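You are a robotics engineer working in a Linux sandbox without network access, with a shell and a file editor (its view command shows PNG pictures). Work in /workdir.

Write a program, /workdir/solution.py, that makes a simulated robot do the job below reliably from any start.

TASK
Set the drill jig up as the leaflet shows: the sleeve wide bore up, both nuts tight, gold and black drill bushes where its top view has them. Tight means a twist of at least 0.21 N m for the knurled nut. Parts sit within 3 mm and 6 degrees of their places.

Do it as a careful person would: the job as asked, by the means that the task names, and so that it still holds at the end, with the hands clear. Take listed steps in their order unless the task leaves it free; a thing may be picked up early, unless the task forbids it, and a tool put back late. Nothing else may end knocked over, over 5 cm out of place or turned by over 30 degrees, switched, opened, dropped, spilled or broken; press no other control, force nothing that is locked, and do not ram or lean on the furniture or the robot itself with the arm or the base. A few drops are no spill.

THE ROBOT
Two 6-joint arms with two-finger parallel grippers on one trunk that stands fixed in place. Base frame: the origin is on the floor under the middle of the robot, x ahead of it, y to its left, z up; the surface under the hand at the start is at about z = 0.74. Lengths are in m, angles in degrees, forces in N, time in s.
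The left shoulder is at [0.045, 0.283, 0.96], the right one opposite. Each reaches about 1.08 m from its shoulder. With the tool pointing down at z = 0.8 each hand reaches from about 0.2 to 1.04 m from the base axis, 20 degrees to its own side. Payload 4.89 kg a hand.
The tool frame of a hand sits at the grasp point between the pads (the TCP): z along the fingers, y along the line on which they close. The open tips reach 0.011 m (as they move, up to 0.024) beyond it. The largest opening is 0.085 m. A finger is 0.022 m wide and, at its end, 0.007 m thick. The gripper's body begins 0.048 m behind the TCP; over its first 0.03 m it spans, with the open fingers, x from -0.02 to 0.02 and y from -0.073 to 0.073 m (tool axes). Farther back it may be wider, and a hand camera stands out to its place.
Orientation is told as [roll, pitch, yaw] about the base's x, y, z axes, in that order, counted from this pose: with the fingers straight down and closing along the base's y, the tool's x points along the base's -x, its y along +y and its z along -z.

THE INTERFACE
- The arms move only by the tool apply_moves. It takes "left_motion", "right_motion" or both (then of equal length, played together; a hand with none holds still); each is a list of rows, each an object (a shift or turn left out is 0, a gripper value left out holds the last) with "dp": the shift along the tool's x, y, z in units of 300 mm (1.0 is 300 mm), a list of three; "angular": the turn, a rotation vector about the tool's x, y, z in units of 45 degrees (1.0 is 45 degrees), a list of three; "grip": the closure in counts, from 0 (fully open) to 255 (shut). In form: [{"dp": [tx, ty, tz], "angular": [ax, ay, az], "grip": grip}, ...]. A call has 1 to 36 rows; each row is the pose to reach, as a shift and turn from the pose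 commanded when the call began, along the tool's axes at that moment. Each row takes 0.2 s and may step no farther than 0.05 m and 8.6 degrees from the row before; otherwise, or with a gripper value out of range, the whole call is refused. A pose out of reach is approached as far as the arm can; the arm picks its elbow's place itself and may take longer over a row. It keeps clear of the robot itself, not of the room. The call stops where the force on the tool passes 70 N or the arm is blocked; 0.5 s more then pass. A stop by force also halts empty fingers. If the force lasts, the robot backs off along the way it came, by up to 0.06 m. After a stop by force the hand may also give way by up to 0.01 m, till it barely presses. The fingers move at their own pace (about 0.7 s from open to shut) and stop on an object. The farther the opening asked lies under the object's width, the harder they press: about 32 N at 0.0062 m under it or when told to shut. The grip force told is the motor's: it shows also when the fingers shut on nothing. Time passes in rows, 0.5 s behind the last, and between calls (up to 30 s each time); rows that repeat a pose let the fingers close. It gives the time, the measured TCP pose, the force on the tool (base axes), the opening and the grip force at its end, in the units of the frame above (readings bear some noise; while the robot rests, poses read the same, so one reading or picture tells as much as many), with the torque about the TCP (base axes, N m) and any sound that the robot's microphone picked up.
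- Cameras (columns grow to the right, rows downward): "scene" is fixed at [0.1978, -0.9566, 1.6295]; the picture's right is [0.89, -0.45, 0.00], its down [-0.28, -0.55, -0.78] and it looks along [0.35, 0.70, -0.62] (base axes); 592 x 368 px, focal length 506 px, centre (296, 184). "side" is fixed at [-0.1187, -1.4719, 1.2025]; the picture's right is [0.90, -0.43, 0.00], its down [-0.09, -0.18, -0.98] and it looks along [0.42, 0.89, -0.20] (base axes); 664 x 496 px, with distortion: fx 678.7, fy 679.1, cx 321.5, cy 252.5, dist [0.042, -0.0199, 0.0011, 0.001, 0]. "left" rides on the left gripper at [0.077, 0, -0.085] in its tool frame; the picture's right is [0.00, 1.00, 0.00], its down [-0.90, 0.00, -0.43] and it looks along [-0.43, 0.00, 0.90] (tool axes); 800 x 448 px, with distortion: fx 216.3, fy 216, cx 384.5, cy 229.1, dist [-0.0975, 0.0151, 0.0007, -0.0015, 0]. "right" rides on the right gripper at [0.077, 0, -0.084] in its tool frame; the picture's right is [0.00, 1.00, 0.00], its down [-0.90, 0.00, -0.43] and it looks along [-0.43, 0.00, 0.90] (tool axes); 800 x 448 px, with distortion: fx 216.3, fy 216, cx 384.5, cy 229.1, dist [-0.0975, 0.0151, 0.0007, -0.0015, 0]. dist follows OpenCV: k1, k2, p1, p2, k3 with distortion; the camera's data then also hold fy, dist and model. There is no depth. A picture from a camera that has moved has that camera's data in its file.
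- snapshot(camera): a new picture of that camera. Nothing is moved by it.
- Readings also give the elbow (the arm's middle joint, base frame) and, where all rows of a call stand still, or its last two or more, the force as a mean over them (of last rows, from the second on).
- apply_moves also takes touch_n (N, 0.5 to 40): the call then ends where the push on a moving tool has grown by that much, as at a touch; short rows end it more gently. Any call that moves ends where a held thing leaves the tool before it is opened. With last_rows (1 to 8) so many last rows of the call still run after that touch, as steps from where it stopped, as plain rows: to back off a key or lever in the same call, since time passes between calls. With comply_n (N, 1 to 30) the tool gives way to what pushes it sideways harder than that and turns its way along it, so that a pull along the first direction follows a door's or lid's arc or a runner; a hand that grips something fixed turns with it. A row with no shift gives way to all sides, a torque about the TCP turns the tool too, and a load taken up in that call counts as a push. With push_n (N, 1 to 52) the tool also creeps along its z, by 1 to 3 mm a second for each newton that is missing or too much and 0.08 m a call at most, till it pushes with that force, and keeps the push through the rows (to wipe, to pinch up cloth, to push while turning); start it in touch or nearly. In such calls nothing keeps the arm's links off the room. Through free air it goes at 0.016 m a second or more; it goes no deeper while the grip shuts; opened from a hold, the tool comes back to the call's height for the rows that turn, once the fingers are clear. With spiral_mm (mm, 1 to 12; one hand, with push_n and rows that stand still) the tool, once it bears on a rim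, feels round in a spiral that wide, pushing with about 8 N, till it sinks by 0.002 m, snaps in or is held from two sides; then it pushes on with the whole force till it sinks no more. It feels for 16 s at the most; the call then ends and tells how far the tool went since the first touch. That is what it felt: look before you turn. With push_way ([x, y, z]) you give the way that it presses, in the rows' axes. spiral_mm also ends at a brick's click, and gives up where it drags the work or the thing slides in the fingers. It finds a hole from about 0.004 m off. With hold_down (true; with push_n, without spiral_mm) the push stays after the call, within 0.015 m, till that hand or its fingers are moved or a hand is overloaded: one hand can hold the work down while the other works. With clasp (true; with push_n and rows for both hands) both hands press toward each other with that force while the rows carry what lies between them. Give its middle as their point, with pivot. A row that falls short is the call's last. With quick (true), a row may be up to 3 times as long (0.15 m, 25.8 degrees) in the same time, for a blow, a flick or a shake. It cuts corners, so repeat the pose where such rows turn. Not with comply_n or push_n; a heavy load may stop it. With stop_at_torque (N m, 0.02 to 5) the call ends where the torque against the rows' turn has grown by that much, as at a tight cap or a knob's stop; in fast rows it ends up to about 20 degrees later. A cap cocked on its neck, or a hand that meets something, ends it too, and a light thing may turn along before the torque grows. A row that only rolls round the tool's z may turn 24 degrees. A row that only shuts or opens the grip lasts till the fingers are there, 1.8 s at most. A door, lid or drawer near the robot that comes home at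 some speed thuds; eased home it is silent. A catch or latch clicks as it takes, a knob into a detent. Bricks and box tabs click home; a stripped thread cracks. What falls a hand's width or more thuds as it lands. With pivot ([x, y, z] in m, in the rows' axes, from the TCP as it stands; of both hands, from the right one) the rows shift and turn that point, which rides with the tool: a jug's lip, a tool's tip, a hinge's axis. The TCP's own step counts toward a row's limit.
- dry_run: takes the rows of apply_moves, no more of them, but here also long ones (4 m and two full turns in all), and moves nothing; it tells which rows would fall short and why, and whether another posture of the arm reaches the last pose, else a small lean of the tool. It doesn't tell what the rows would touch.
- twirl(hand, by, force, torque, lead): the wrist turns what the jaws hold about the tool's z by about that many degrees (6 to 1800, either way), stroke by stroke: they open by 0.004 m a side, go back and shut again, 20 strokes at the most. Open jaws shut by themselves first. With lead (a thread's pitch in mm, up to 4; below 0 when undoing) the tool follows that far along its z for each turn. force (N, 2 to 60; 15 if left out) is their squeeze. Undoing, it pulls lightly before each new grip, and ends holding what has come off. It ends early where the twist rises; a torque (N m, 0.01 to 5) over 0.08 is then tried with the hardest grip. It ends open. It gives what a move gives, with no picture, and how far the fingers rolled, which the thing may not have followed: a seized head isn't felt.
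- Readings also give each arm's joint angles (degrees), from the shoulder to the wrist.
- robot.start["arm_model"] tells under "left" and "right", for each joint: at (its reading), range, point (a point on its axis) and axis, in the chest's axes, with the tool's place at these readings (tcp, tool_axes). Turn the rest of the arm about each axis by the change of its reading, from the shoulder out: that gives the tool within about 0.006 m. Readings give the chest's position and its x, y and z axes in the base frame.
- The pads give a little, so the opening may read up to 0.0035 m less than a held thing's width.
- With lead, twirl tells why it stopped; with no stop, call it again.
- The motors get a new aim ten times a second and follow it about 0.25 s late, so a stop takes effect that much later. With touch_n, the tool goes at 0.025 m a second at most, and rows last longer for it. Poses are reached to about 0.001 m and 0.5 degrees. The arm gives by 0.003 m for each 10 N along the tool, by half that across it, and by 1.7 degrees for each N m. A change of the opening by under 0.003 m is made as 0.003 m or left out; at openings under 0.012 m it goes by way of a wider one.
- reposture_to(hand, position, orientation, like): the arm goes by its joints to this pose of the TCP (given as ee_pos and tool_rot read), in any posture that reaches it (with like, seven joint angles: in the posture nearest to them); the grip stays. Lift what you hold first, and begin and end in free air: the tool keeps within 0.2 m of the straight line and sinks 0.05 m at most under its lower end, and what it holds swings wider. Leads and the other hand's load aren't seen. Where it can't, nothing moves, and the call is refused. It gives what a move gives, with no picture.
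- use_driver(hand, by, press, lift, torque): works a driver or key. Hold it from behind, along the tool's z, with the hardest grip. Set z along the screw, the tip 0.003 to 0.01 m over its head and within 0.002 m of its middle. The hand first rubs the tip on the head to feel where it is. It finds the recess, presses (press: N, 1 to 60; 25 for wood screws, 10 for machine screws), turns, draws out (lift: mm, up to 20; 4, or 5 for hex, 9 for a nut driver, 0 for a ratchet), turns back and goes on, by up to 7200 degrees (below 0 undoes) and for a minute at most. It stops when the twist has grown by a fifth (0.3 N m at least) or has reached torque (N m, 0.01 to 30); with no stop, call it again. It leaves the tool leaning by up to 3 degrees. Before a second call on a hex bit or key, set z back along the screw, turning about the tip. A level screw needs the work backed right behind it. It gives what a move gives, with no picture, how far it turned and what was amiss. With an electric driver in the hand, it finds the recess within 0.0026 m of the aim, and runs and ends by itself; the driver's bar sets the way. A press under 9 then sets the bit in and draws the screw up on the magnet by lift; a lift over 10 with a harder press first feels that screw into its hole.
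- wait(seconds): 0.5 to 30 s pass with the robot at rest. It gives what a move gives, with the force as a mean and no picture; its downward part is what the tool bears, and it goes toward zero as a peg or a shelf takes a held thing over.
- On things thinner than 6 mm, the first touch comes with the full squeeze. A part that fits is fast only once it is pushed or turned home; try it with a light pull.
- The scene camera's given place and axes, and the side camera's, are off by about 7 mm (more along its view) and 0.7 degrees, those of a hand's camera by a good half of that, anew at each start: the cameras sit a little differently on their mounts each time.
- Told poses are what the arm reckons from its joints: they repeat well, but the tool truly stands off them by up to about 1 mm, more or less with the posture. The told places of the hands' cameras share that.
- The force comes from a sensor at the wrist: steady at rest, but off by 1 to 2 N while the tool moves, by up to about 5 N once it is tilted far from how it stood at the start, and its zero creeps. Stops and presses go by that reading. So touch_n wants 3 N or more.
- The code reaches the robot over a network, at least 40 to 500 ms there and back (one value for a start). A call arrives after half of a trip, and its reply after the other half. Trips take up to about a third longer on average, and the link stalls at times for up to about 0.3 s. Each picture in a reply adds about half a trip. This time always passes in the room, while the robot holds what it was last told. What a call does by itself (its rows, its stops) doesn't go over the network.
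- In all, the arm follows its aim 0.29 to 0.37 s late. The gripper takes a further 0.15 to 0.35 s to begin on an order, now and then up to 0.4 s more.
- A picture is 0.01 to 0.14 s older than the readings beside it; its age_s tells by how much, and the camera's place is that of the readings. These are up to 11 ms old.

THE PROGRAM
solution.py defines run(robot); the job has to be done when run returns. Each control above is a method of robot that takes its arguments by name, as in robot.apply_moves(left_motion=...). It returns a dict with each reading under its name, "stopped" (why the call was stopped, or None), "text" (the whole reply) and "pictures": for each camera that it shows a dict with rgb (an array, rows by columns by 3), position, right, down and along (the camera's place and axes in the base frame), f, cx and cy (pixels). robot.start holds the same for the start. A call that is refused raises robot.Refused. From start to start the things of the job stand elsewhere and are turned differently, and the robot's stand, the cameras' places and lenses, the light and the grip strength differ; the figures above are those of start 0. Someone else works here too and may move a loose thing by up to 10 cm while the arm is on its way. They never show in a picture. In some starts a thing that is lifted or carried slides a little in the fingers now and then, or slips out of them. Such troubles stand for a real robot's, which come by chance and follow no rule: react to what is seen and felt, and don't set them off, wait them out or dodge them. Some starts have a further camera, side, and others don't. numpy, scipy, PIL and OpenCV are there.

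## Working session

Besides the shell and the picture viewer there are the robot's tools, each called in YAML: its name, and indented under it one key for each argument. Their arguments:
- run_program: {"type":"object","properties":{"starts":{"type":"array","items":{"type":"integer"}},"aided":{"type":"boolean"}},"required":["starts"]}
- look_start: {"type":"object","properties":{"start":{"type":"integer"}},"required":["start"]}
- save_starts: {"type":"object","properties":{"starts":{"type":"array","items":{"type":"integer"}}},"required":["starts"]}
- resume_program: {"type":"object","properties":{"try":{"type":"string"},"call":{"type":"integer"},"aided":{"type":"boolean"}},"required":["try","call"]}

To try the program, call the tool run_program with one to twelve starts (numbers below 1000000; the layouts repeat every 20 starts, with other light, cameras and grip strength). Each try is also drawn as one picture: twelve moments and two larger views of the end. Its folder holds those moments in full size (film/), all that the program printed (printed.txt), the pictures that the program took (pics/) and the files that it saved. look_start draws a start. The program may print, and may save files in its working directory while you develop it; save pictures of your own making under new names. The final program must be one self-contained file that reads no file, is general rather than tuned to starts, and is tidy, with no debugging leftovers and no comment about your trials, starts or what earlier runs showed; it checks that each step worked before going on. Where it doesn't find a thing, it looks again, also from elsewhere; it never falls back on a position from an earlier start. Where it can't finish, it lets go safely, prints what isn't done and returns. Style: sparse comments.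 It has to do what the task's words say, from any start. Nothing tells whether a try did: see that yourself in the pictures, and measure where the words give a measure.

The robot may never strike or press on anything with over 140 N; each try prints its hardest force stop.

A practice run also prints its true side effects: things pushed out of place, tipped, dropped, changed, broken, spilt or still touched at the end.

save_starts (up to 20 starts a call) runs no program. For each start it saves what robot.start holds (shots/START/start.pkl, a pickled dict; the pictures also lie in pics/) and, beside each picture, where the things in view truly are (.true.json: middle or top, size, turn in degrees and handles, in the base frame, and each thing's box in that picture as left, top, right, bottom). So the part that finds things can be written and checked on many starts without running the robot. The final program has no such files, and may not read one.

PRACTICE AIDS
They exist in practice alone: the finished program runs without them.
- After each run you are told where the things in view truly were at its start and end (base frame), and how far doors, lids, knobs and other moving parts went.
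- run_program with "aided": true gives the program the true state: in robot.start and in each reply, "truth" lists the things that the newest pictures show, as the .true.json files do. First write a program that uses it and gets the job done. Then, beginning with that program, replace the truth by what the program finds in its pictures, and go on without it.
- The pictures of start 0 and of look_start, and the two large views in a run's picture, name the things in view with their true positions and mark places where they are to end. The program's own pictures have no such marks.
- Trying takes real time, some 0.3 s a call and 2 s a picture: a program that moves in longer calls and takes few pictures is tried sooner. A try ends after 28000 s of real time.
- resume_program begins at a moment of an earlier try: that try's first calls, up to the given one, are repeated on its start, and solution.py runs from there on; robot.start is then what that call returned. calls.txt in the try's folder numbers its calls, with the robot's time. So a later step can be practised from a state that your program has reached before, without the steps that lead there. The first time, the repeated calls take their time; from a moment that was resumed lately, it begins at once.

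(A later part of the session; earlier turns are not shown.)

```bash
cd /workdir && wc -l src/*.py && cat src/a_shapes.py src/b_vision.py
```

```text
  210 src/a_shapes.py
  283 src/b_vision.py
  300 src/c_scene.py
  253 src/d_arm.py
  144 src/e_plan.py
  366 src/f_job.py
  154 src/z_dev.py
 1710 total
"""Sets the drill jig up as its leaflet shows, guided by the two hand cameras and by touch."""
from collections import namedtuple
from contextlib import suppress
from functools import cache, cached_property, partial
from itertools import islice, product

import cv2
import numpy as np
from scipy.ndimage import gaussian_filter1d, maximum_filter
from scipy.optimize import least_squares
from scipy.spatial.transform import Rotation

MM = 0.001
UP = np.array([0.0, 0.0, 1.0])
UPRIGHT, LYING, INVERTED = np.eye(3), np.array([[0.0, 0, 1], [0, 1, 0], [-1, 0, 0]]), np.diag([-1.0, 1, -1])
norm = np.linalg.norm


class Trouble(Exception):
    """A step that did not work and may be tried again."""


class Unfinished(Exception):
    """The job can't be taken any further."""


def turn(vector):
    return cv2.Rodrigues(np.asarray(vector, float))[0]


def unit(v):
    return v / np.maximum(norm(v, axis=-1, keepdims=True), 1e-12)


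def ramp(x, low, high):
    return np.clip((x - low) / (high - low), 0, 1)


def grid(xs, ys, z):
    x, y = np.meshgrid(xs, ys, indexing='ij')
    return np.stack([x, y, np.zeros_like(x) + z], -1)


def compass(count):
    angle = np.arange(count) * 2 * np.pi / count
    return np.stack([np.cos(angle), np.sin(angle), 0 * angle], 1)


# ---------------------------------------------------------------- shapes

class Solid:
    """A box, or a round bar or tube along z. Sizes are given in mm."""

    def __init__(self, width, bottom, top, bore=0, at=(0, 0)):
        self.round = np.isscalar(width)
        self.half = np.r_[np.broadcast_to(width, 2), top - bottom] * MM / 2
        self.centre = np.r_[at, (bottom + top) / 2] * MM
        self.bore = bore * MM / 2

    def distance(self, points):
        x, y, z = np.moveaxis(np.abs(points - self.centre), -1, 0)
        if self.round:
            radius = np.hypot(x, y)
            x, y = radius - self.half[0], (self.bore - radius if self.bore else radius - 1)
        else:
            x, y = x - self.half[0], y - self.half[1]
        z = z - self.half[2]
        outside = np.sqrt(np.maximum(x, 0) ** 2 + np.maximum(y, 0) ** 2 + np.maximum(z, 0) ** 2)
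        return outside + np.minimum(np.maximum(np.maximum(x, y), z), 0)

    def skin(self, step):
        """Points on the faces of the box round this solid."""
        axes = [np.linspace(-1, 1, int(np.ceil(2 * h / step)) + 1) for h in self.half]
        points = np.stack(np.meshgrid(*axes), -1).reshape(-1, 3)
        return self.centre + self.half * points[np.abs(points).max(1) == 1]

    def walls(self):
        """Convex point sets that cover the sides."""
        if self.round:
            return [self.centre + self.half * np.vstack([compass(20) + UP, compass(20) - UP])]
        corners = np.array(list(product((-1, 1), repeat=3)))
        return [self.centre + self.half * corners[corners[:, i] == s] for i in (0, 1) for s in (-1, 1)]


class Kind:
    """A sort of thing. Its first solid is the one that is gripped; its origin is at half its height."""

    def __init__(self, name, material, height, solids, circles=(), tips=None, two_way=False):
        self.name, self.material, self.solids, self.two_way = name, material, solids, two_way
        self.half = height * MM / 2
        for solid in solids:
            solid.centre[2] -= self.half
        self.body = solids[0]
        self.width = 2 * self.body.half[1]
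        self.reach = max(norm(np.abs(s.centre) + s.half) for s in solids)
        self.circles = [(np.array([x, y, z]) * MM - self.half * UP, d * MM / 2) for x, y, z, d in circles]
        self.tips = None if tips is None else tips * MM - self.half

    def distance(self, points):
        return np.min([solid.distance(points) for solid in self.solids], 0)

    @cached_property
    def surface(self):
        """Evenly spread points, their normals and the area that each stands for."""
        step = MM if self.body.round else 2 * MM
        box = np.r_[self.body.half[:2], self.half]
        points = np.stack(np.meshgrid(*[np.arange(step / 2 - h, h, step) for h in box]), -1).reshape(-1, 3)
        depth = self.distance(points)
        points = points[(depth <= 0) & (depth > -step)]
        count = min(len(points), 900)
        area = len(points) * (step / MM) ** 2 / count
        points = points[np.random.default_rng(0).permutation(len(points))[:count]]
        normals = unit(np.stack([self.distance(points + e) - self.distance(points - e) for e in np.eye(3) * 1e-4], 1))
        return points - self.distance(points)[:, None] * normals, normals, area

    @cached_property
    def outline(self):
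        """Points on the edges seen from above, their normals and the number of their edge."""
        edges = []
        for centre, radius in self.circles:
            ways = compass(int(np.clip(radius / MM * 3, 14, 48)))
            edges.append((centre + radius * ways, ways))
        if not self.body.round:
            along = np.linspace(-0.92, 0.92, 20)[:, None]
            sides = [(self.body.centre + self.body.half * (way + UP + along * np.cross(UP, way)), way + 0 * along)
                     for way in compass(4)]
            edges.append(tuple(np.vstack(part) for part in zip(*sides)))
        number = np.concatenate([np.full(len(points), i) for i, (points, _) in enumerate(edges)])
        return np.vstack([e[0] for e in edges]), np.vstack([e[1] for e in edges]), number

    def rests(self):
        """The ways it can rest on a level top, in groups: its axes and the height of its origin."""
        ends = [UPRIGHT] if self.two_way else [UPRIGHT, INVERTED]
        groups = [[(axes, self.half)] for axes in ends]
        if self.half > 5 * MM:
            ways = compass(16)[:8 if self.two_way else 16]
            groups.append([(turn(way * np.pi / 2), self.width / 2) for way in ways])
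        return groups


STUD, PILLAR_HOLE, BUSH_HOLE, BASE_TOP, STUD_TOP, BOSS_TOP = 52, 83, 19, 24, 89, 41
SIGNS = (-1, 1)
BASE = Kind('base', 'green', BASE_TOP,
            [Solid((210, 100), 0, BASE_TOP), Solid(46, BASE_TOP, BOSS_TOP)]
            + [Solid(8, BASE_TOP, STUD_TOP, at=(s * STUD, 0)) for s in SIGNS],
            [(s * PILLAR_HOLE, 0, BASE_TOP, 12.4) for s in SIGNS] + [(s * STUD, 0, STUD_TOP, 6.2) for s in SIGNS])
HOLDER = Kind('holder', 'wood', 20,
              [Solid((170, 95), 0, 20)] + [Solid((6, 30), 20, 28, at=(u, 23.5)) for u in (22, 62)],
              [(u, -22.5, 20, 13.4) for u in (-60, -20, 20, 60)])
PLATE = Kind('plate', 'blue', 14, [Solid((198, 58), 0, 14)],
             [(s * PILLAR_HOLE, 0, 14, 12.5) for s in SIGNS] + [(s * STUD, 0, 14, 9.6) for s in SIGNS]
             + [(s * BUSH_HOLE, t * BUSH_HOLE, 14, 12.2) for s in SIGNS for t in SIGNS], tips=3, two_way=True)
SLEEVE = Kind('sleeve', 'steel', 35, [Solid(68, 0, 35, 60), Solid(68, 0, 20, 46.6)],
              [(0, 0, 35, 67), (0, 0, 20, 46.6)], tips=10)
UPTURNED_SLEEVE = Kind('upturned sleeve', 'steel', 35, [Solid(68, 0, 35, 60), Solid(68, 15, 35, 46.6)],
                       [(0, 0, 35, 67), (0, 0, 35, 46.6)])
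PILLAR = Kind('pillar', 'steel', 68, [Solid(12, 0, 68)], [(0, 0, 68, 9.2)], tips=46, two_way=True)
SPACER = Kind('spacer', 'black', 35, [Solid(22, 0, 35, 10)], [(0, 0, 35, 21.5), (0, 0, 35, 10)], tips=15, two_way=True)
WASHER = Kind('washer', 'steel', 4, [Solid(23, 0, 4, 9)], [(0, 0, 4, 22.5), (0, 0, 4, 9)], tips=-1.5, two_way=True)
NUT = Kind('nut', 'steel', 19, [Solid(30, 8, 19, 8), Solid(20, 0, 12, 8)], [(0, 0, 19, 29), (0, 0, 19, 8)], tips=7)
GOLD_BUSH, BLACK_BUSH = (
    Kind(colour + ' bush', colour, 26, [Solid(19, 14, 26, 6), Solid(12, 0, 20, 6)], [(0, 0, 26, 18), (0, 0, 26, 6)],
         tips=15.5) for colour in ('gold', 'black'))
LEAFLET = Kind('leaflet', 'paper', 4, [Solid((300, 420), 0, 4, at=(150, 0))])
LEAFLET_LEAN = np.radians(62)


class Thing:
    def __init__(self, kind, centre, axes):
        self.kind, self.centre, self.axes = kind, np.array(centre, float), np.array(axes, float)
        self.lost, self.dropped, self.quality = False, False, 0.0

    def world(self, points):
        return points @ self.axes.T + self.centre

    def local(self, points):
        return (points - self.centre) @ self.axes

    def distance(self, points):
        return self.kind.distance(self.local(points))

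    def moved(self, change):
        return Thing(self.kind, self.centre + change[:3], turn(change[3:]) @ self.axes)

    def adopt(self, other):
        self.centre, self.axes, self.quality = other.centre.copy(), other.axes, other.quality
        self.lost = self.dropped = False
        if self.kind.two_way and self.axes[2, 2] < 0:
            self.axes = self.axes * [1, -1, -1]

    def near(self, other, margin=0.0):
        return norm(self.centre - other.centre) < self.kind.reach + other.kind.reach + margin

    @property
    def tilt(self):
        return np.degrees(np.arccos(np.clip(self.axes[2, 2], -1, 1)))

    @property
    def skin(self):
        return self.world(self.kind.surface[0])

    @property
    def walls(self):
        return [self.world(wall) for solid in self.kind.solids for wall in solid.walls()]


def unseen(kind):
    thing = Thing(kind, [np.nan] * 3, np.eye(3))
    thing.lost = True
    return thing

# ---------------------------------------------------------------- pictures

LENS_SPREAD = np.array([0.004] * 3 + [0.008] * 3 + [0.012, 1.5, 1.5, 0.003])


def tip_reach(width):
    """How far the fingertips stand beyond the TCP at this opening."""
    return np.sqrt(0.0575 ** 2 - (width / 2 - 0.0055) ** 2) - 0.033


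class Camera:
    """What is learnt about a hand's camera."""

    def __init__(self):
        self.lens = np.zeros(10)  # corrections to its place, turn, focal length, centre and k1
        self.casts = []  # the table's colour in each of its pictures


class View:
    def __init__(self, picture, camera, tool, width, table):
        self.rgb = np.asarray(picture['rgb'], np.float32)
        self.camera, self.lens, self.tool = camera, camera.lens, tool
        self.mount = np.array(picture['position'], float)
        u, _, vt = np.linalg.svd(np.stack([picture['right'], picture['down'], picture['along']], 1))
        self.mount_axes = u @ vt
        self.focal = np.array([picture['f'], picture.get('fy', picture['f'])])
        self.middle = np.array([picture['cx'], picture['cy']]) - 0.5
        self.dist = np.array(picture.get('dist', [0] * 5), float)
        self.clear = self.mask(self.past_fingers(width))
        self.maps = self.materials(table)

    def pose(self, lens=None):
        lens = self.lens if lens is None else lens
        return self.mount + self.mount_axes @ lens[:3], self.mount_axes @ turn(lens[3:6])

    def project(self, points, lens=None):
        lens = self.lens if lens is None else lens
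        eye, axes = self.pose(lens)
        x, y, z = np.moveaxis((points - eye) @ axes, -1, 0)
        z = np.maximum(z, np.hypot(x, y) / 3 + 1e-9)
        x, y = x / z, y / z
        k1, k2, p1, p2, k3 = self.dist
        r2 = x * x + y * y
        k = 1 + r2 * (k1 + lens[9] + r2 * (k2 + r2 * k3))
        bent = np.stack([x * k + 2 * p1 * x * y + p2 * (r2 + 2 * x * x),
                         y * k + 2 * p2 * x * y + p1 * (r2 + 2 * y * y)], -1)
        return bent * (self.focal * (1 + lens[6])) + (self.middle + lens[7:9])

    @staticmethod
    def pixels(image, places):
        flat = places.reshape(-1, places.shape[-2], 2).astype(np.float32)
        values = cv2.remap(image, flat, None, cv2.INTER_LINEAR)
        return values.reshape(places.shape[:-1] + image.shape[2:])

    def sample(self, image, points):
        return self.pixels(image, self.project(points))

    @cached_property
    def sights(self):
        """The lines of sight of every other pixel, in the camera's axes."""
        rows, columns = self.rgb.shape[:2]
        places = grid(np.arange(0.5, rows, 2), np.arange(0.5, columns, 2), 0)[..., 1::-1]
        matrix = np.eye(3)
        matrix[:2] = np.c_[np.diag(self.focal * (1 + self.lens[6])), self.middle + self.lens[7:9]]
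        flat = cv2.undistortPoints(places.reshape(-1, 1, 2).copy(), matrix, self.dist).reshape(places.shape)
        return np.dstack([flat, np.ones(flat.shape[:2])])

    def hits(self, origin, axes):
        """Where the lines of sight meet the plane z = 0 of a frame, in that frame; far off if they don't."""
        eye, own = self.pose()
        start, ways = (eye - origin) @ axes, self.sights @ own.T @ axes
        length = -start[2] / np.where(ways[..., 2] * start[2] < -1e-9, ways[..., 2], -1e-6 * start[2])
        return start + length[..., None] * ways

    def mask(self, coarse):
        return cv2.resize(coarse.astype(np.float32), self.rgb.shape[1::-1])

    def cover(self, shapes):
        """The pixels of these convex point sets."""
        cover = np.zeros(self.clear.shape, np.uint8)
        for points in shapes:
            cv2.fillConvexPoly(cover, cv2.convexHull(np.round(self.project(points)).astype(np.int32)), 1)
        return cv2.dilate(cover, np.ones((3, 3))) > 0

    def past_fingers(self, width):
        tcp, axes = self.tool
        free = norm(self.sights[..., :2], axis=-1) < 1.6
        for face in np.linspace(-0.012, 0.012, 7):
            y, z, _ = np.moveaxis(self.hits(tcp + face * axes[:, 0], np.roll(axes, -1, 1)), -1, 0)
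            free &= (z > tip_reach(width) + 0.004) | ((np.abs(y) < width / 2 - 0.003) & (z > -0.04))
        return free

    def materials(self, table):
        """For each material a map from -1 to 1, by colour against the bare table in the same picture."""
        smooth = cv2.GaussianBlur(self.rgb, (0, 0), 0.7)
        bare = table.bare()
        seen = self.sample(self.clear, bare) > 0.99
        white = np.median(self.sample(smooth, bare)[seen], 0) if seen.sum() > 20 else np.median(smooth, (0, 1))
        white = np.log(white + 8)
        self.camera.casts.append(white - white[1])
        red, light, blue = np.moveaxis(np.log(smooth + 8) - white[1] - np.mean(self.camera.casts, 0), -1, 0)
        u, v = red - light, blue - light
        cool, tint = 0.81 * v - 0.58 * u, 0.81 * u + 0.58 * v
        grey = ramp(cool, 0.09, 0.29) * ramp(tint, -0.15, -0.07) * ramp(v, 0.65, 0.5)
        plain = ramp(np.hypot(u, v), 0.25, 0.13)
        gold = ramp(-v - 0.6 * u, 0.15, 0.38) * ramp(v, 0, -0.15)
        glare = ramp(smooth[..., 0], 215, 240) * (1 - plain) * cv2.dilate(gold, np.ones((19, 19)))
        maps = {'green': ramp(tint, -0.05, -0.15) * ramp(u, -0.15, -0.3) * ramp(v, 0.5, 0.35),
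                'blue': ramp(v - u, 0.75, 1.15),
                'gold': np.maximum(gold, 0.9 * glare),
                'steel': grey * ramp(light, -1.1, -0.5),
                'black': np.maximum(ramp(light, -0.55, -1.1) * ramp(v, 0.7, 0.5), grey * ramp(light, 0.5, -0.4)),
                'paper': ramp(cool, 0.09, 0.25) * ramp(light, -0.3, 0),
                'table': plain * ramp(light, -1.1, -0.7)}
        for name in ('gold', 'black'):
            # Blur eats into the outlines of these two.
            maps[name] = cv2.dilate(maps[name], cv2.getStructuringElement(cv2.MORPH_CROSS, (3, 3)))
        maps = {name: 2 * value - 1 for name, value in maps.items()}
        maps['wood'] = np.clip(light, -1, 0.8) * plain - 0.4 * (1 - plain)
        return {name: (value * self.clear).astype(np.float32) for name, value in maps.items()}

    def in_sight(self, points, things):
        """Which of the points no thing hides from the camera."""
        ways = unit(self.pose()[0] - points)
        free = np.ones(len(points), bool)
        for thing in things:
            start = norm(points - thing.centre, axis=1).max() + thing.kind.reach
            steps = np.arange(0.002, min(start, 0.12), 0.003)[:, None, None]
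            free &= thing.distance(points + steps * ways).min(0) > -0.0003
        return free

    def edges(self, points, normals, face, reach):
        """The strongest change of colour within reach (pixels) of each edge point, along its normal."""
        places = self.project(points)
        along = unit(self.project(points + 1e-4 * np.cross(face, normals)) - places)
        across = along[:, ::-1] * [1, -1]
        offsets = np.arange(-reach - 3, reach + 3.01, 0.25)
        line = places[:, None] + offsets[:, None] * across[:, None]
        profile = np.mean([self.pixels(self.rgb, line + s * along[:, None]) for s in (-1, 0, 1)], 0)
        slope = 4 * norm(gaussian_filter1d(profile, 3.0, axis=1, order=1), axis=2)
        best, rows = slope[:, 12:-12].argmax(1) + 12, np.arange(len(points))
        before, peak, after = (slope[rows, best + i] for i in (-1, 0, 1))
        offset = offsets[best] + 0.125 * np.clip((before - after) / np.minimum(before - 2 * peak + after, -1e-6), -2, 2)
        good = (peak > 4) & (peak >= before) & (peak >= after) & (self.pixels(self.clear, line).min(1) > 0.5)
        return places + offset[:, None] * across, across, good


def fit_edges(thing, views, spread, reaches, others=(), frame=np.eye(3), calibrate=False):
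    """Moves a thing's outline onto the edges in the views. Returns it with the share of edges that agree.

    spread: how far it may shift along and turn about the frame's axes. calibrate: also fits the views' lens."""
    points, normals, number = thing.kind.outline
    lens, count = views[0].lens, number.max() + 1
    scale = np.r_[spread, np.full(count, 0.3 * MM), LENS_SPREAD * calibrate]
    free = scale > 0
    start = np.r_[np.zeros(6 + count), lens]

    def unpack(x):
        full = start.copy()
        full[free] = x * scale[free]
        placed = thing.moved(np.r_[frame @ full[:3], frame @ full[3:6]])
        return placed, placed.world(points + full[6 + number, None] * normals), full[-len(lens):]

    def gaps(x):
        _, edge, trial = unpack(x)
        return np.concatenate([np.sum((view.project(edge[good], trial if calibrate else None) - places) * across, 1)
                               for view, places, across, good in found])

    def misfit(x, soft):
        gap = gaps(x)
        return np.r_[np.sign(gap) * soft * np.sqrt(np.log1p((gap / soft) ** 2)), 1.2 * x]

    x = start[free] / scale[free]
    for reach in reaches:
        placed, edge, _ = unpack(x)
        found, expected = [], 0
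        for view in views:
            places, across, good = view.edges(edge, normals @ placed.axes.T, placed.axes[:, 2], reach)
            shown = view.in_sight(edge + MM * placed.axes[:, 2], [placed, *others])
            shown &= view.sample(view.clear, edge) > 0.99
            found.append((view, places[good & shown], across[good & shown], good & shown))
            expected += shown.sum()
        x = least_squares(misfit, x, args=[max(0.4, reach / 4)], max_nfev=12).x
        if calibrate:
            lens[:] = unpack(x)[2]
    return unpack(x)[0], np.sum(np.abs(gaps(x)) < 0.8) / max(expected, 8)


def top_down(views, images, points):
    """The views' mean of their images at these points, and how many views see each."""
    total = count = 0
    for view, image in zip(views, images):
        places = view.project(points)
        total, count = total + view.pixels(image, places), count + view.pixels(view.clear, places)
    return total / np.maximum(count, 1).reshape(count.shape + (1,) * (total.ndim - count.ndim)), count


def find_slab(kind, views, images, low, high, level):
    """Where the top of a flat, oblong thing best fits the views, and how well."""
    step = 2.5 * MM
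    points = grid(*[np.arange(a - 0.11, b + 0.11, step) for a, b in zip(low, high)], level + 2 * kind.half)
    image, _ = top_down(views, images, points)
    cells = grid(*[np.arange(-52, 53) * step] * 2, 0)
    best = (-np.inf, None)
    for yaw in np.radians(np.arange(0, 360 if kind is HOLDER else 180, 4)):
        axes = turn(yaw * UP)
        local = cells @ axes
        rim = (np.abs(local) - kind.body.half)[..., :2].max(-1)
        inside, band = rim < 0, (rim > 0) & (rim < 0.012)
        kernel = inside / inside.sum() - band / band.sum()
        if kind is HOLDER:
            holes = np.any([norm((local - c)[..., :2], axis=-1) < 0.8 * r for c, r in kind.circles], 0)
            kernel += inside / inside.sum() - holes / holes.sum()
        score = cv2.filter2D(image, -1, kernel, borderType=cv2.BORDER_CONSTANT)[44:-44, 44:-44]
        at = np.unravel_index(score.argmax(), score.shape)
        if score[at] > best[0]:
            best = (score[at], Thing(kind, points[44:, 44:][at] - kind.half * UP, axes))
    return best[1], best[0]


class Match:
    """How much of its material the views show where a thing is supposed to be."""

    def __init__(self, thing, views, others):
        self.thing, self.views, self.others = thing, views, others
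        points, normals, area = thing.kind.surface
        places, normals = thing.world(points), normals @ thing.axes.T
        near = [thing] + [other for other in others if other.near(thing, 0.04)]
        on_jig = any(other.kind in (BASE, PLATE) and other.distance(thing.centre) < thing.kind.half + 0.004
                     for other in near[1:])
        self.samples, self.area, self.looks = [], 1e-6, 0.0
        for view in views:
            ways = unit(view.pose()[0] - places)
            facing = np.sum(normals * ways, 1)
            weight = area * np.maximum(facing, 0) * ways[:, 2] ** 2
            if thing.kind.material == 'steel' or on_jig:
                # Metal takes on the colour of what it mirrors below it.
                weight *= ramp(2 * facing * normals[:, 2] - ways[:, 2], -0.1, 0.3)
            use = np.flatnonzero((weight > 0) & (view.sample(view.clear, places) > 0.5))
            if len(use):
                use = use[view.in_sight(places[use] + 0.5 * MM * normals[use], near)]
            if len(use):
                self.samples.append((view, points[use], weight[use]))
                self.area += weight[use].sum()
                self.looks += weight[use].sum() / weight.sum()

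    def evidence(self, things, maps=None):
        total = np.zeros(len(things))
        for view, points, weight in self.samples:
            image = (view.maps if maps is None else maps[view])[self.thing.kind.material]
            total += view.sample(image, np.stack([thing.world(points) for thing in things])) @ weight
        return total

    def quality(self, maps=None):
        """From -1 to 1. What the maps put down to other things counts neither for nor against, up to a half."""
        own, whole = self.evidence([self.thing], maps)[0], self.evidence([self.thing])[0]
        return own / max(self.area - (whole - own), self.area / 2)

    def climb(self, moves, maps=None, floor=None):
        """The best fit that these moves, and fractions of them, lead to."""
        thing, size = self.thing, 1.0
        for _ in range(40):
            trials = [thing] + [thing.moved(sign * size * move) for move in moves for sign in SIGNS]
            for trial in trials[1:] if floor else ():
                trial.centre[2] += max(0, floor - trial.skin[:, 2].min())
            best = self.evidence(trials, maps).argmax()
            thing, size = trials[best], size if best else size / 2
            if size < 0.1:
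                break
        return Match(thing, self.views, self.others)


def moves_of(thing, free):
    """Small changes of pose: those on a level top, or all."""
    angle = min(0.2, 0.005 / thing.kind.reach)
    shifts = np.eye(6)[:3 if free else 2] * 0.003
    if free:
        axes = thing.axes.T[:2 if thing.kind.body.round else 3]
    else:
        axes = [] if thing.kind.body.round and abs(thing.axes[2, 2]) > 0.9 else [UP]
    return [*shifts, *(np.r_[0, 0, 0, angle * axis] for axis in axes)]
```

```bash
cd /workdir && cat src/c_scene.py
```

```text
# ---------------------------------------------------------------- the table and what is on it

GROUPS = ([SLEEVE], [SPACER, GOLD_BUSH, BLACK_BUSH], [NUT, PILLAR, WASHER])
SEARCHED = ('steel', 'black', 'gold')
ON_TOP = np.array([0.005, 0.005, 0, 0, 0, 0.1])
IN_SPACE = np.array([0.005, 0.005, 0.005, 0.15, 0.15, 0.15])
IN_FINGERS = np.array([0.006, 0.0007, 0.006, 0, 0.1, 0])


class Scene:
    def __init__(self):
        self.level = 0.74
        self.low, self.high = np.array([0.4, -0.45]), np.array([0.7, 0.45])
        self.base = self.holder = self.leaflet = None
        self.loose, self.fitted, self.strays = [], [], []

    def bare(self):
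        return grid(np.linspace(self.low[0] + 0.03, self.low[0] + 0.38, 20),
                    np.linspace(self.low[1] + 0.03, self.high[1] - 0.03, 50), self.level)

    def things(self, but=None):
        everything = [self.base, self.holder, self.leaflet, *self.loose, *self.fitted, *self.strays]
        return [thing for thing in everything if thing and not thing.lost and thing is not but]

    def floor(self, points):
        """The height of the level top under each point."""
        height = np.full(points.shape[:-1], self.level)
        for slab in self.things():
            if slab.kind in (BASE, HOLDER, PLATE) and slab.tilt < 3:
                local = (points - slab.centre)[..., :2] @ slab.axes[:2, :2]
                over = np.all(np.abs(local) < slab.kind.body.half[:2], -1)
                height = np.where(over, np.maximum(height, slab.centre[2] + slab.kind.half), height)
        return height

    def walls(self, points):
        """How far the points are from the table top and from whatever stands round the table."""
        x, y, z = points.T
        return np.array([z - self.level, self.high[1] - y, y - self.low[1] + 0.15, self.high[0] + 0.1 - x])

    def survey_room(self, views):
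        """Finds the table's edges and the leaflet."""
        step = 0.004
        xs = self.base.centre[0] + np.arange(-0.4, 0.5, step)
        ys = self.base.centre[1] + np.arange(-0.9, 0.9, step)
        images = [np.dstack([view.maps['table'], view.maps['paper']]) for view in views]
        table, paper = np.moveaxis(top_down(views, images, grid(xs, ys, self.level))[0], -1, 0)

        def edge(profile):
            return np.cumsum(profile - 1e-3).argmax()

        ahead, middle = np.searchsorted(xs, self.base.centre[0]), len(ys) // 2
        across = table[ahead - 40:ahead + 30].mean(0)
        near = ahead - edge(table[ahead::-1, middle - 100:middle + 100].mean(1))
        self.low = np.array([xs[near], ys[middle - edge(across[middle::-1])]])
        self.high = np.array([xs[ahead] + 0.36, ys[middle + edge(across[middle:])]])

        behind = (xs > xs[ahead] + 0.1)[:, None] & (np.abs(ys - ys[middle]) < 0.45)
        white = cv2.morphologyEx(((paper > 0.3) & behind).astype(np.uint8), cv2.MORPH_CLOSE, np.ones((3, 3)))
        white = white.any(0) * white.argmax(0)
        x, y = xs[white[white > 0]], ys[white > 0]
        lines = [(np.abs(x - slope * (y - ys[middle]) - offset) < 1.2 * step)
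                 for slope in np.linspace(-0.3, 0.3, 41) for offset in xs[ahead + 30:ahead + 80]]
        foot = max(lines, key=np.sum)
        if foot.sum() * step < 0.3:
            raise Trouble('the leaflet is not in sight')
        slope, offset = np.polyfit(y[foot], x[foot], 1)
        centre = ys[np.argmax([np.sum(0.215 > np.abs(y[foot] - at)) - abs(at - np.median(y[foot])) for at in ys])]
        self.leaflet = Thing(LEAFLET, [slope * centre + offset, centre, self.level],
                             turn(-np.arctan(slope) * UP) @ turn([0, -LEAFLET_LEAN, 0]))

    def top_view(self, view):
        """Finds the plate in the leaflet's view from above: its middle on the board and its scale."""
        board = grid(np.arange(0, 0.3, MM), np.arange(-0.21, 0.21, MM), 0)
        blue = (view.sample(view.maps['blue'], self.leaflet.world(board)) > 0.1).astype(np.uint8)
        shapes = []
        for contour in cv2.findContours(blue, cv2.RETR_EXTERNAL, cv2.CHAIN_APPROX_NONE)[0]:
            (column, row), sides, _ = cv2.minAreaRect(contour)
            long, short = max(sides), min(sides)
            if short > 20 and 2.8 < long / short < 4.1 and cv2.boundingRect(contour)[3] < 1.3 * short:
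                fill = cv2.contourArea(cv2.convexHull(contour)) / (long * short)
                shapes.append((fill, board[round(row), round(column)], long * MM / (2 * PLATE.body.half[0])))
        if not shapes:
            raise Trouble("the leaflet's top view is not in sight")
        return max(shapes, key=lambda shape: shape[0])[1:]

    def read_bushes(self, view):
        """The bush for each hole, by the signs of the hole's place ahead and to the left."""
        middle, scale = self.top_view(view)
        warmth = {}
        for signs in product(SIGNS, SIGNS):
            head = middle + scale * (np.r_[signs, 0] * BUSH_HOLE * MM + compass(16) * 6.5 * MM)
            red, _, blue = np.median(view.sample(view.rgb, self.leaflet.world(head)), 0)
            warmth[signs] = (red - blue) / (red + blue + 10)
        order = sorted(warmth, key=warmth.get)
        if warmth[order[2]] - warmth[order[1]] < 0.15:
            raise Trouble("the bushes in the leaflet's top view are not clear")
        return dict(zip(order, (BLACK_BUSH, BLACK_BUSH, GOLD_BUSH, GOLD_BUSH)))

    def unexplained(self, view, known):
        """The view's maps, less what is off the table or belongs to a known thing."""
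        on_table = view.hits(self.level * UP, np.eye(3))
        keep = np.all((on_table[..., :2] > self.low + 0.004) & (on_table[..., :2] < self.high + [0.05, -0.004]), -1)
        foot = (on_table - self.leaflet.centre) @ self.leaflet.axes
        keep &= (foot[..., 0] < -0.002) | (np.abs(foot[..., 1]) > LEAFLET.body.half[1] + 0.025)
        board = view.hits(self.leaflet.centre, self.leaflet.axes) - LEAFLET.body.centre
        keep &= np.any(np.abs(board[..., :2]) > LEAFLET.body.half[:2] + [0.004, 0.025], -1)
        keep = view.mask(keep)
        maps = {name: np.minimum(view.maps[name], keep) for name in (*SEARCHED, 'blue', 'wood')}
        for thing in known:
            self.explain(thing, view, maps)
        return maps

    def explain(self, thing, view, maps):
        cover = view.cover(thing.walls)
        for plate in self.fitted:
            if plate.kind is PLATE and plate.near(thing):
                # What is under the plate explains nothing on top of it.
                top = np.array([-np.inf, -np.inf, plate.centre[2] + PLATE.half])
                cover &= ~view.cover([np.maximum(np.vstack(plate.walls), top)])
                cover |= view.cover(np.maximum(wall, top) for wall in thing.walls if wall[:, 2].max() > top[2] + MM)
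        for name in {'black', thing.kind.material, 'black' if thing.kind is HOLDER else 'steel'} & set(SEARCHED):
            maps[name] = np.where(cover, np.minimum(maps[name], 0), maps[name])

    def holder_places(self):
        if self.holder.lost:
            return []
        holes = product((-0.06, -0.02, 0.02, 0.06), (-0.0225, 0.0225))
        places = [(PILLAR, u, v, 0.029) for u, v in holes if min(u, v) < 0]
        places += [(WASHER, u, 0.0235, 0.020) for u in (0.022, 0.062)]
        return [Thing(kind, self.holder.world(np.array(place)), UPRIGHT) for kind, *place in places]

    def track(self, slab, views, low, high):
        """Follows the holder or the plate, if the views show its place."""
        others = [thing for thing in self.things(slab) if thing.kind in (BASE, SLEEVE)]
        if not slab.lost:
            if sum(view.sample(view.clear, slab.world(slab.kind.outline[0])).mean() for view in views) < 1.2:
                return
            fit, share = fit_edges(slab, views, ON_TOP, (4, 2, 1.5), others)
            if share > 0.6 and slab.tilt < 1:
                return slab.adopt(fit)
        maps = {view: self.unexplained(view, ()) for view in views}
        images = [maps[view][slab.kind.material] for view in views]
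        for rise in (0, 0.02, 0.05, 0.08) if slab.kind is PLATE else (0,):
            guess, score = find_slab(slab.kind, views, images, low - 0.03, high + 0.03, self.level + rise)
            if score < 0.5:
                continue
            fit, share = fit_edges(guess, views, ON_TOP, (4, 2, 1.5), others)
            if slab.kind is PLATE and (rise or share < 0.75):
                match = Match(guess, views, others)
                for _ in range(2):
                    match = match.climb(moves_of(match.thing, True), maps, self.level)
                leaning, better = fit_edges(match.thing, views, IN_SPACE, (5, 3, 2, 1.5), others)
                if rise or better > share + 0.1:
                    fit, share = leaning, better
            if share > 0.55:
                return slab.adopt(fit)
        slab.lost = True

    def update(self, views, low, high, places=()):
        """Brings what is known of the loose things between these corners up to date."""
        low, high = np.maximum(low, self.low), np.minimum(high, self.high)
        for slab in (self.holder, *self.loose):
            if slab.kind in (HOLDER, PLATE):
                self.track(slab, views, low, high)

        def within(thing):
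            return np.all((thing.centre[:2] > low) & (thing.centre[:2] < high))

        self.strays = [thing for thing in self.strays if not within(thing)]
        parts = [part for part in self.loose if part.kind is not PLATE
                 and (part.lost or within(part) and Match(part, views, self.things(part)).looks > 1.2)]
        known = [thing for thing in self.things(self.leaflet) if thing not in parts]
        places = [place for place in (*places, *self.holder_places(), *parts) if within(place) and not place.lost]
        found = Scan(self, views, known).run(low, high, places)
        for part in list(parts):
            same = [f for f in found if f.kind is part.kind and norm(f.centre - part.centre) < 0.012]
            if same and not part.lost:
                part.adopt(same[0])
                found.remove(same[0])
                parts.remove(part)
            else:
                part.lost = True
        pairs = [(np.nan_to_num(norm((f.centre - part.centre)[:2])), part, f) for part in parts for f in found
                 if part.lost and f.kind is part.kind]
        for way, part, f in sorted(pairs, key=lambda pair: pair[0] - 0.5 * pair[2].quality + pair[2].tilt / 900):
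            if part.lost and f in found and way < 0.4:
                part.adopt(f)
                found.remove(f)
        self.strays += [f for f in found if f.quality > 0.7 and f.kind is not PILLAR]
        for part in self.loose:
            if part.kind is SLEEVE and not part.lost and within(part) and abs(part.axes[2, 2]) > 0.97:
                self.tell_ends(part, views)

    @staticmethod
    def tell_ends(sleeve, views):
        """Tells by the height of the narrow bore's rim which end of the standing sleeve is up."""
        wide, narrow = (fit_edges(Thing(kind, sleeve.centre, UPRIGHT), views, ON_TOP, (3, 2, 1.5))[1]
                        for kind in (SLEEVE, UPTURNED_SLEEVE))
        if abs(wide - narrow) > 0.1:
            sleeve.axes = UPRIGHT if wide > narrow else INVERTED


class Scan:
    """One search for the small parts, in whichever way they stand or lie."""
    STEP, RISE, PAD = 2.5 * MM, 4 * MM, 16

    def __init__(self, scene, views, known):
        self.scene, self.views, self.known, self.found = scene, views, known, []
        self.maps = {view: scene.unexplained(view, known) for view in views}

    def run(self, low, high, places):
        margin = self.PAD * self.STEP
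        points = grid(*[np.arange(a - margin, b + margin, self.STEP) for a, b in zip(low, high)], 0)
        points[..., 2] = self.scene.floor(points)
        images = [np.dstack([self.maps[view][name] for name in SEARCHED]) for view in self.views]
        layers = [top_down(self.views, images, points + height * UP) for height in np.arange(0, 0.073, self.RISE)]
        volume = np.array([np.moveaxis(mean * (count > 1.5)[..., None], -1, 0) for mean, count in layers])
        points = points[self.PAD:-self.PAD, self.PAD:-self.PAD]
        for kinds in GROUPS:
            resting = [self.settle(seed) for kind in kinds for seed in self.seeds(kind, volume, points)
                       if self.has_room(seed, 0.006)]
            held = []
            for place in places:
                if place.kind in kinds and not self.has_room(place, MM):
                    match = Match(place, self.views, self.known).climb(np.eye(6)[:2] * MM, self.maps)
                    held += [match] if norm(match.thing.centre - place.centre) < 0.005 else []
                elif place.kind in kinds:
                    resting.append(self.settle(place))
            self.accept(resting, held, 0.45)
            poor = [m for m in resting if m.quality(self.maps) > 0]
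            leaning = [(m, m.climb(moves_of(m.thing, True), self.maps, self.scene.level)) for m in poor]
            self.accept([free for m, free in leaning if free.quality(self.maps) > m.quality(self.maps) + 0.2], [], 0.45)
            self.accept(poor, held, 0.25)
            self.untangle([thing for thing in self.found if thing.kind in kinds])
        return self.found

    def untangle(self, things):
        """Parts that touch are fitted once more, each with the others taken as given."""
        for thing in things:
            if any(other is not thing and other.distance(thing.skin).min() < MM for other in self.found):
                self.found.remove(thing)
                self.known.remove(thing)
                self.maps = {view: self.scene.unexplained(view, self.known) for view in self.views}
                self.accept([], [self.reconsider(Match(thing, self.views, self.known))], 0.25)

    def seeds(self, kind, volume, points):
        surface, normals, _ = kind.surface
        rows, columns = points.shape[:2]
        for rests in kind.rests():
            scores = []
            for axes, height in rests:
                top = (surface @ axes.T)[normals @ axes[2] > 0.7][:60] + height * UP
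                cells = np.round(top / [self.STEP, self.STEP, self.RISE]).astype(int) + [self.PAD, self.PAD, 0]
                scores.append(np.mean([volume[k, SEARCHED.index(kind.material), i:i + rows, j:j + columns]
                                       for i, j, k in cells], 0))
            score, which = np.max(scores, 0), np.argmax(scores, 0)
            peaks = np.argwhere((score == maximum_filter(score, 9)) & (score > 0.05))
            for i, j in sorted(peaks, key=lambda at: -score[tuple(at)])[:10]:
                axes, height = rests[which[i, j]]
                yield Thing(kind, points[i, j] + height * UP, axes)

    def settle(self, thing):
        return Match(thing, self.views, self.known).climb(moves_of(thing, False), self.maps)

    def has_room(self, thing, overlap=0.003):
        skin = thing.skin
        return all(other.distance(skin).min() > -overlap for other in (*self.known, self.scene.leaflet)
                   if other.near(thing))

    def evidence(self, match):
        return match.evidence([match.thing], self.maps)[0]

    def reconsider(self, match):
        """Tries every part of that material, in every way it can rest, on the same spot."""
        thing = match.thing
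        spot = np.r_[thing.centre[:2], self.scene.floor(thing.centre)]
        kinds = [kind for kinds in GROUPS if thing.kind in kinds for kind in kinds if kind.material == thing.kind.material]
        rivals = [self.settle(Thing(kind, spot + height * UP, axes))
                  for kind in kinds for rests in kind.rests() for axes, height in rests[::2]]
        return max([match] + [m for m in rivals if m.looks > 1 and self.has_room(m.thing)], key=self.evidence)

    def accept(self, free, held, least):
        """Takes the matches that explain most first. The held ones sit in a hole or on a stud."""
        while good := [m for m in free + held if m.quality(self.maps) > least and m.looks > 1]:
            best = max(good, key=lambda m: self.evidence(m) * (1.4 if m in held else 1))
            if best in held:
                held.remove(best)
            else:
                free.remove(best)
                if not self.has_room(best.thing):
                    continue
                if best.quality(self.maps) < 0.75:
                    best = self.reconsider(best)
            best.thing.quality = best.quality(self.maps)
            self.found.append(best.thing)
            self.known.append(best.thing)
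            for view in self.views:
                self.scene.explain(best.thing, view, self.maps[view])
```

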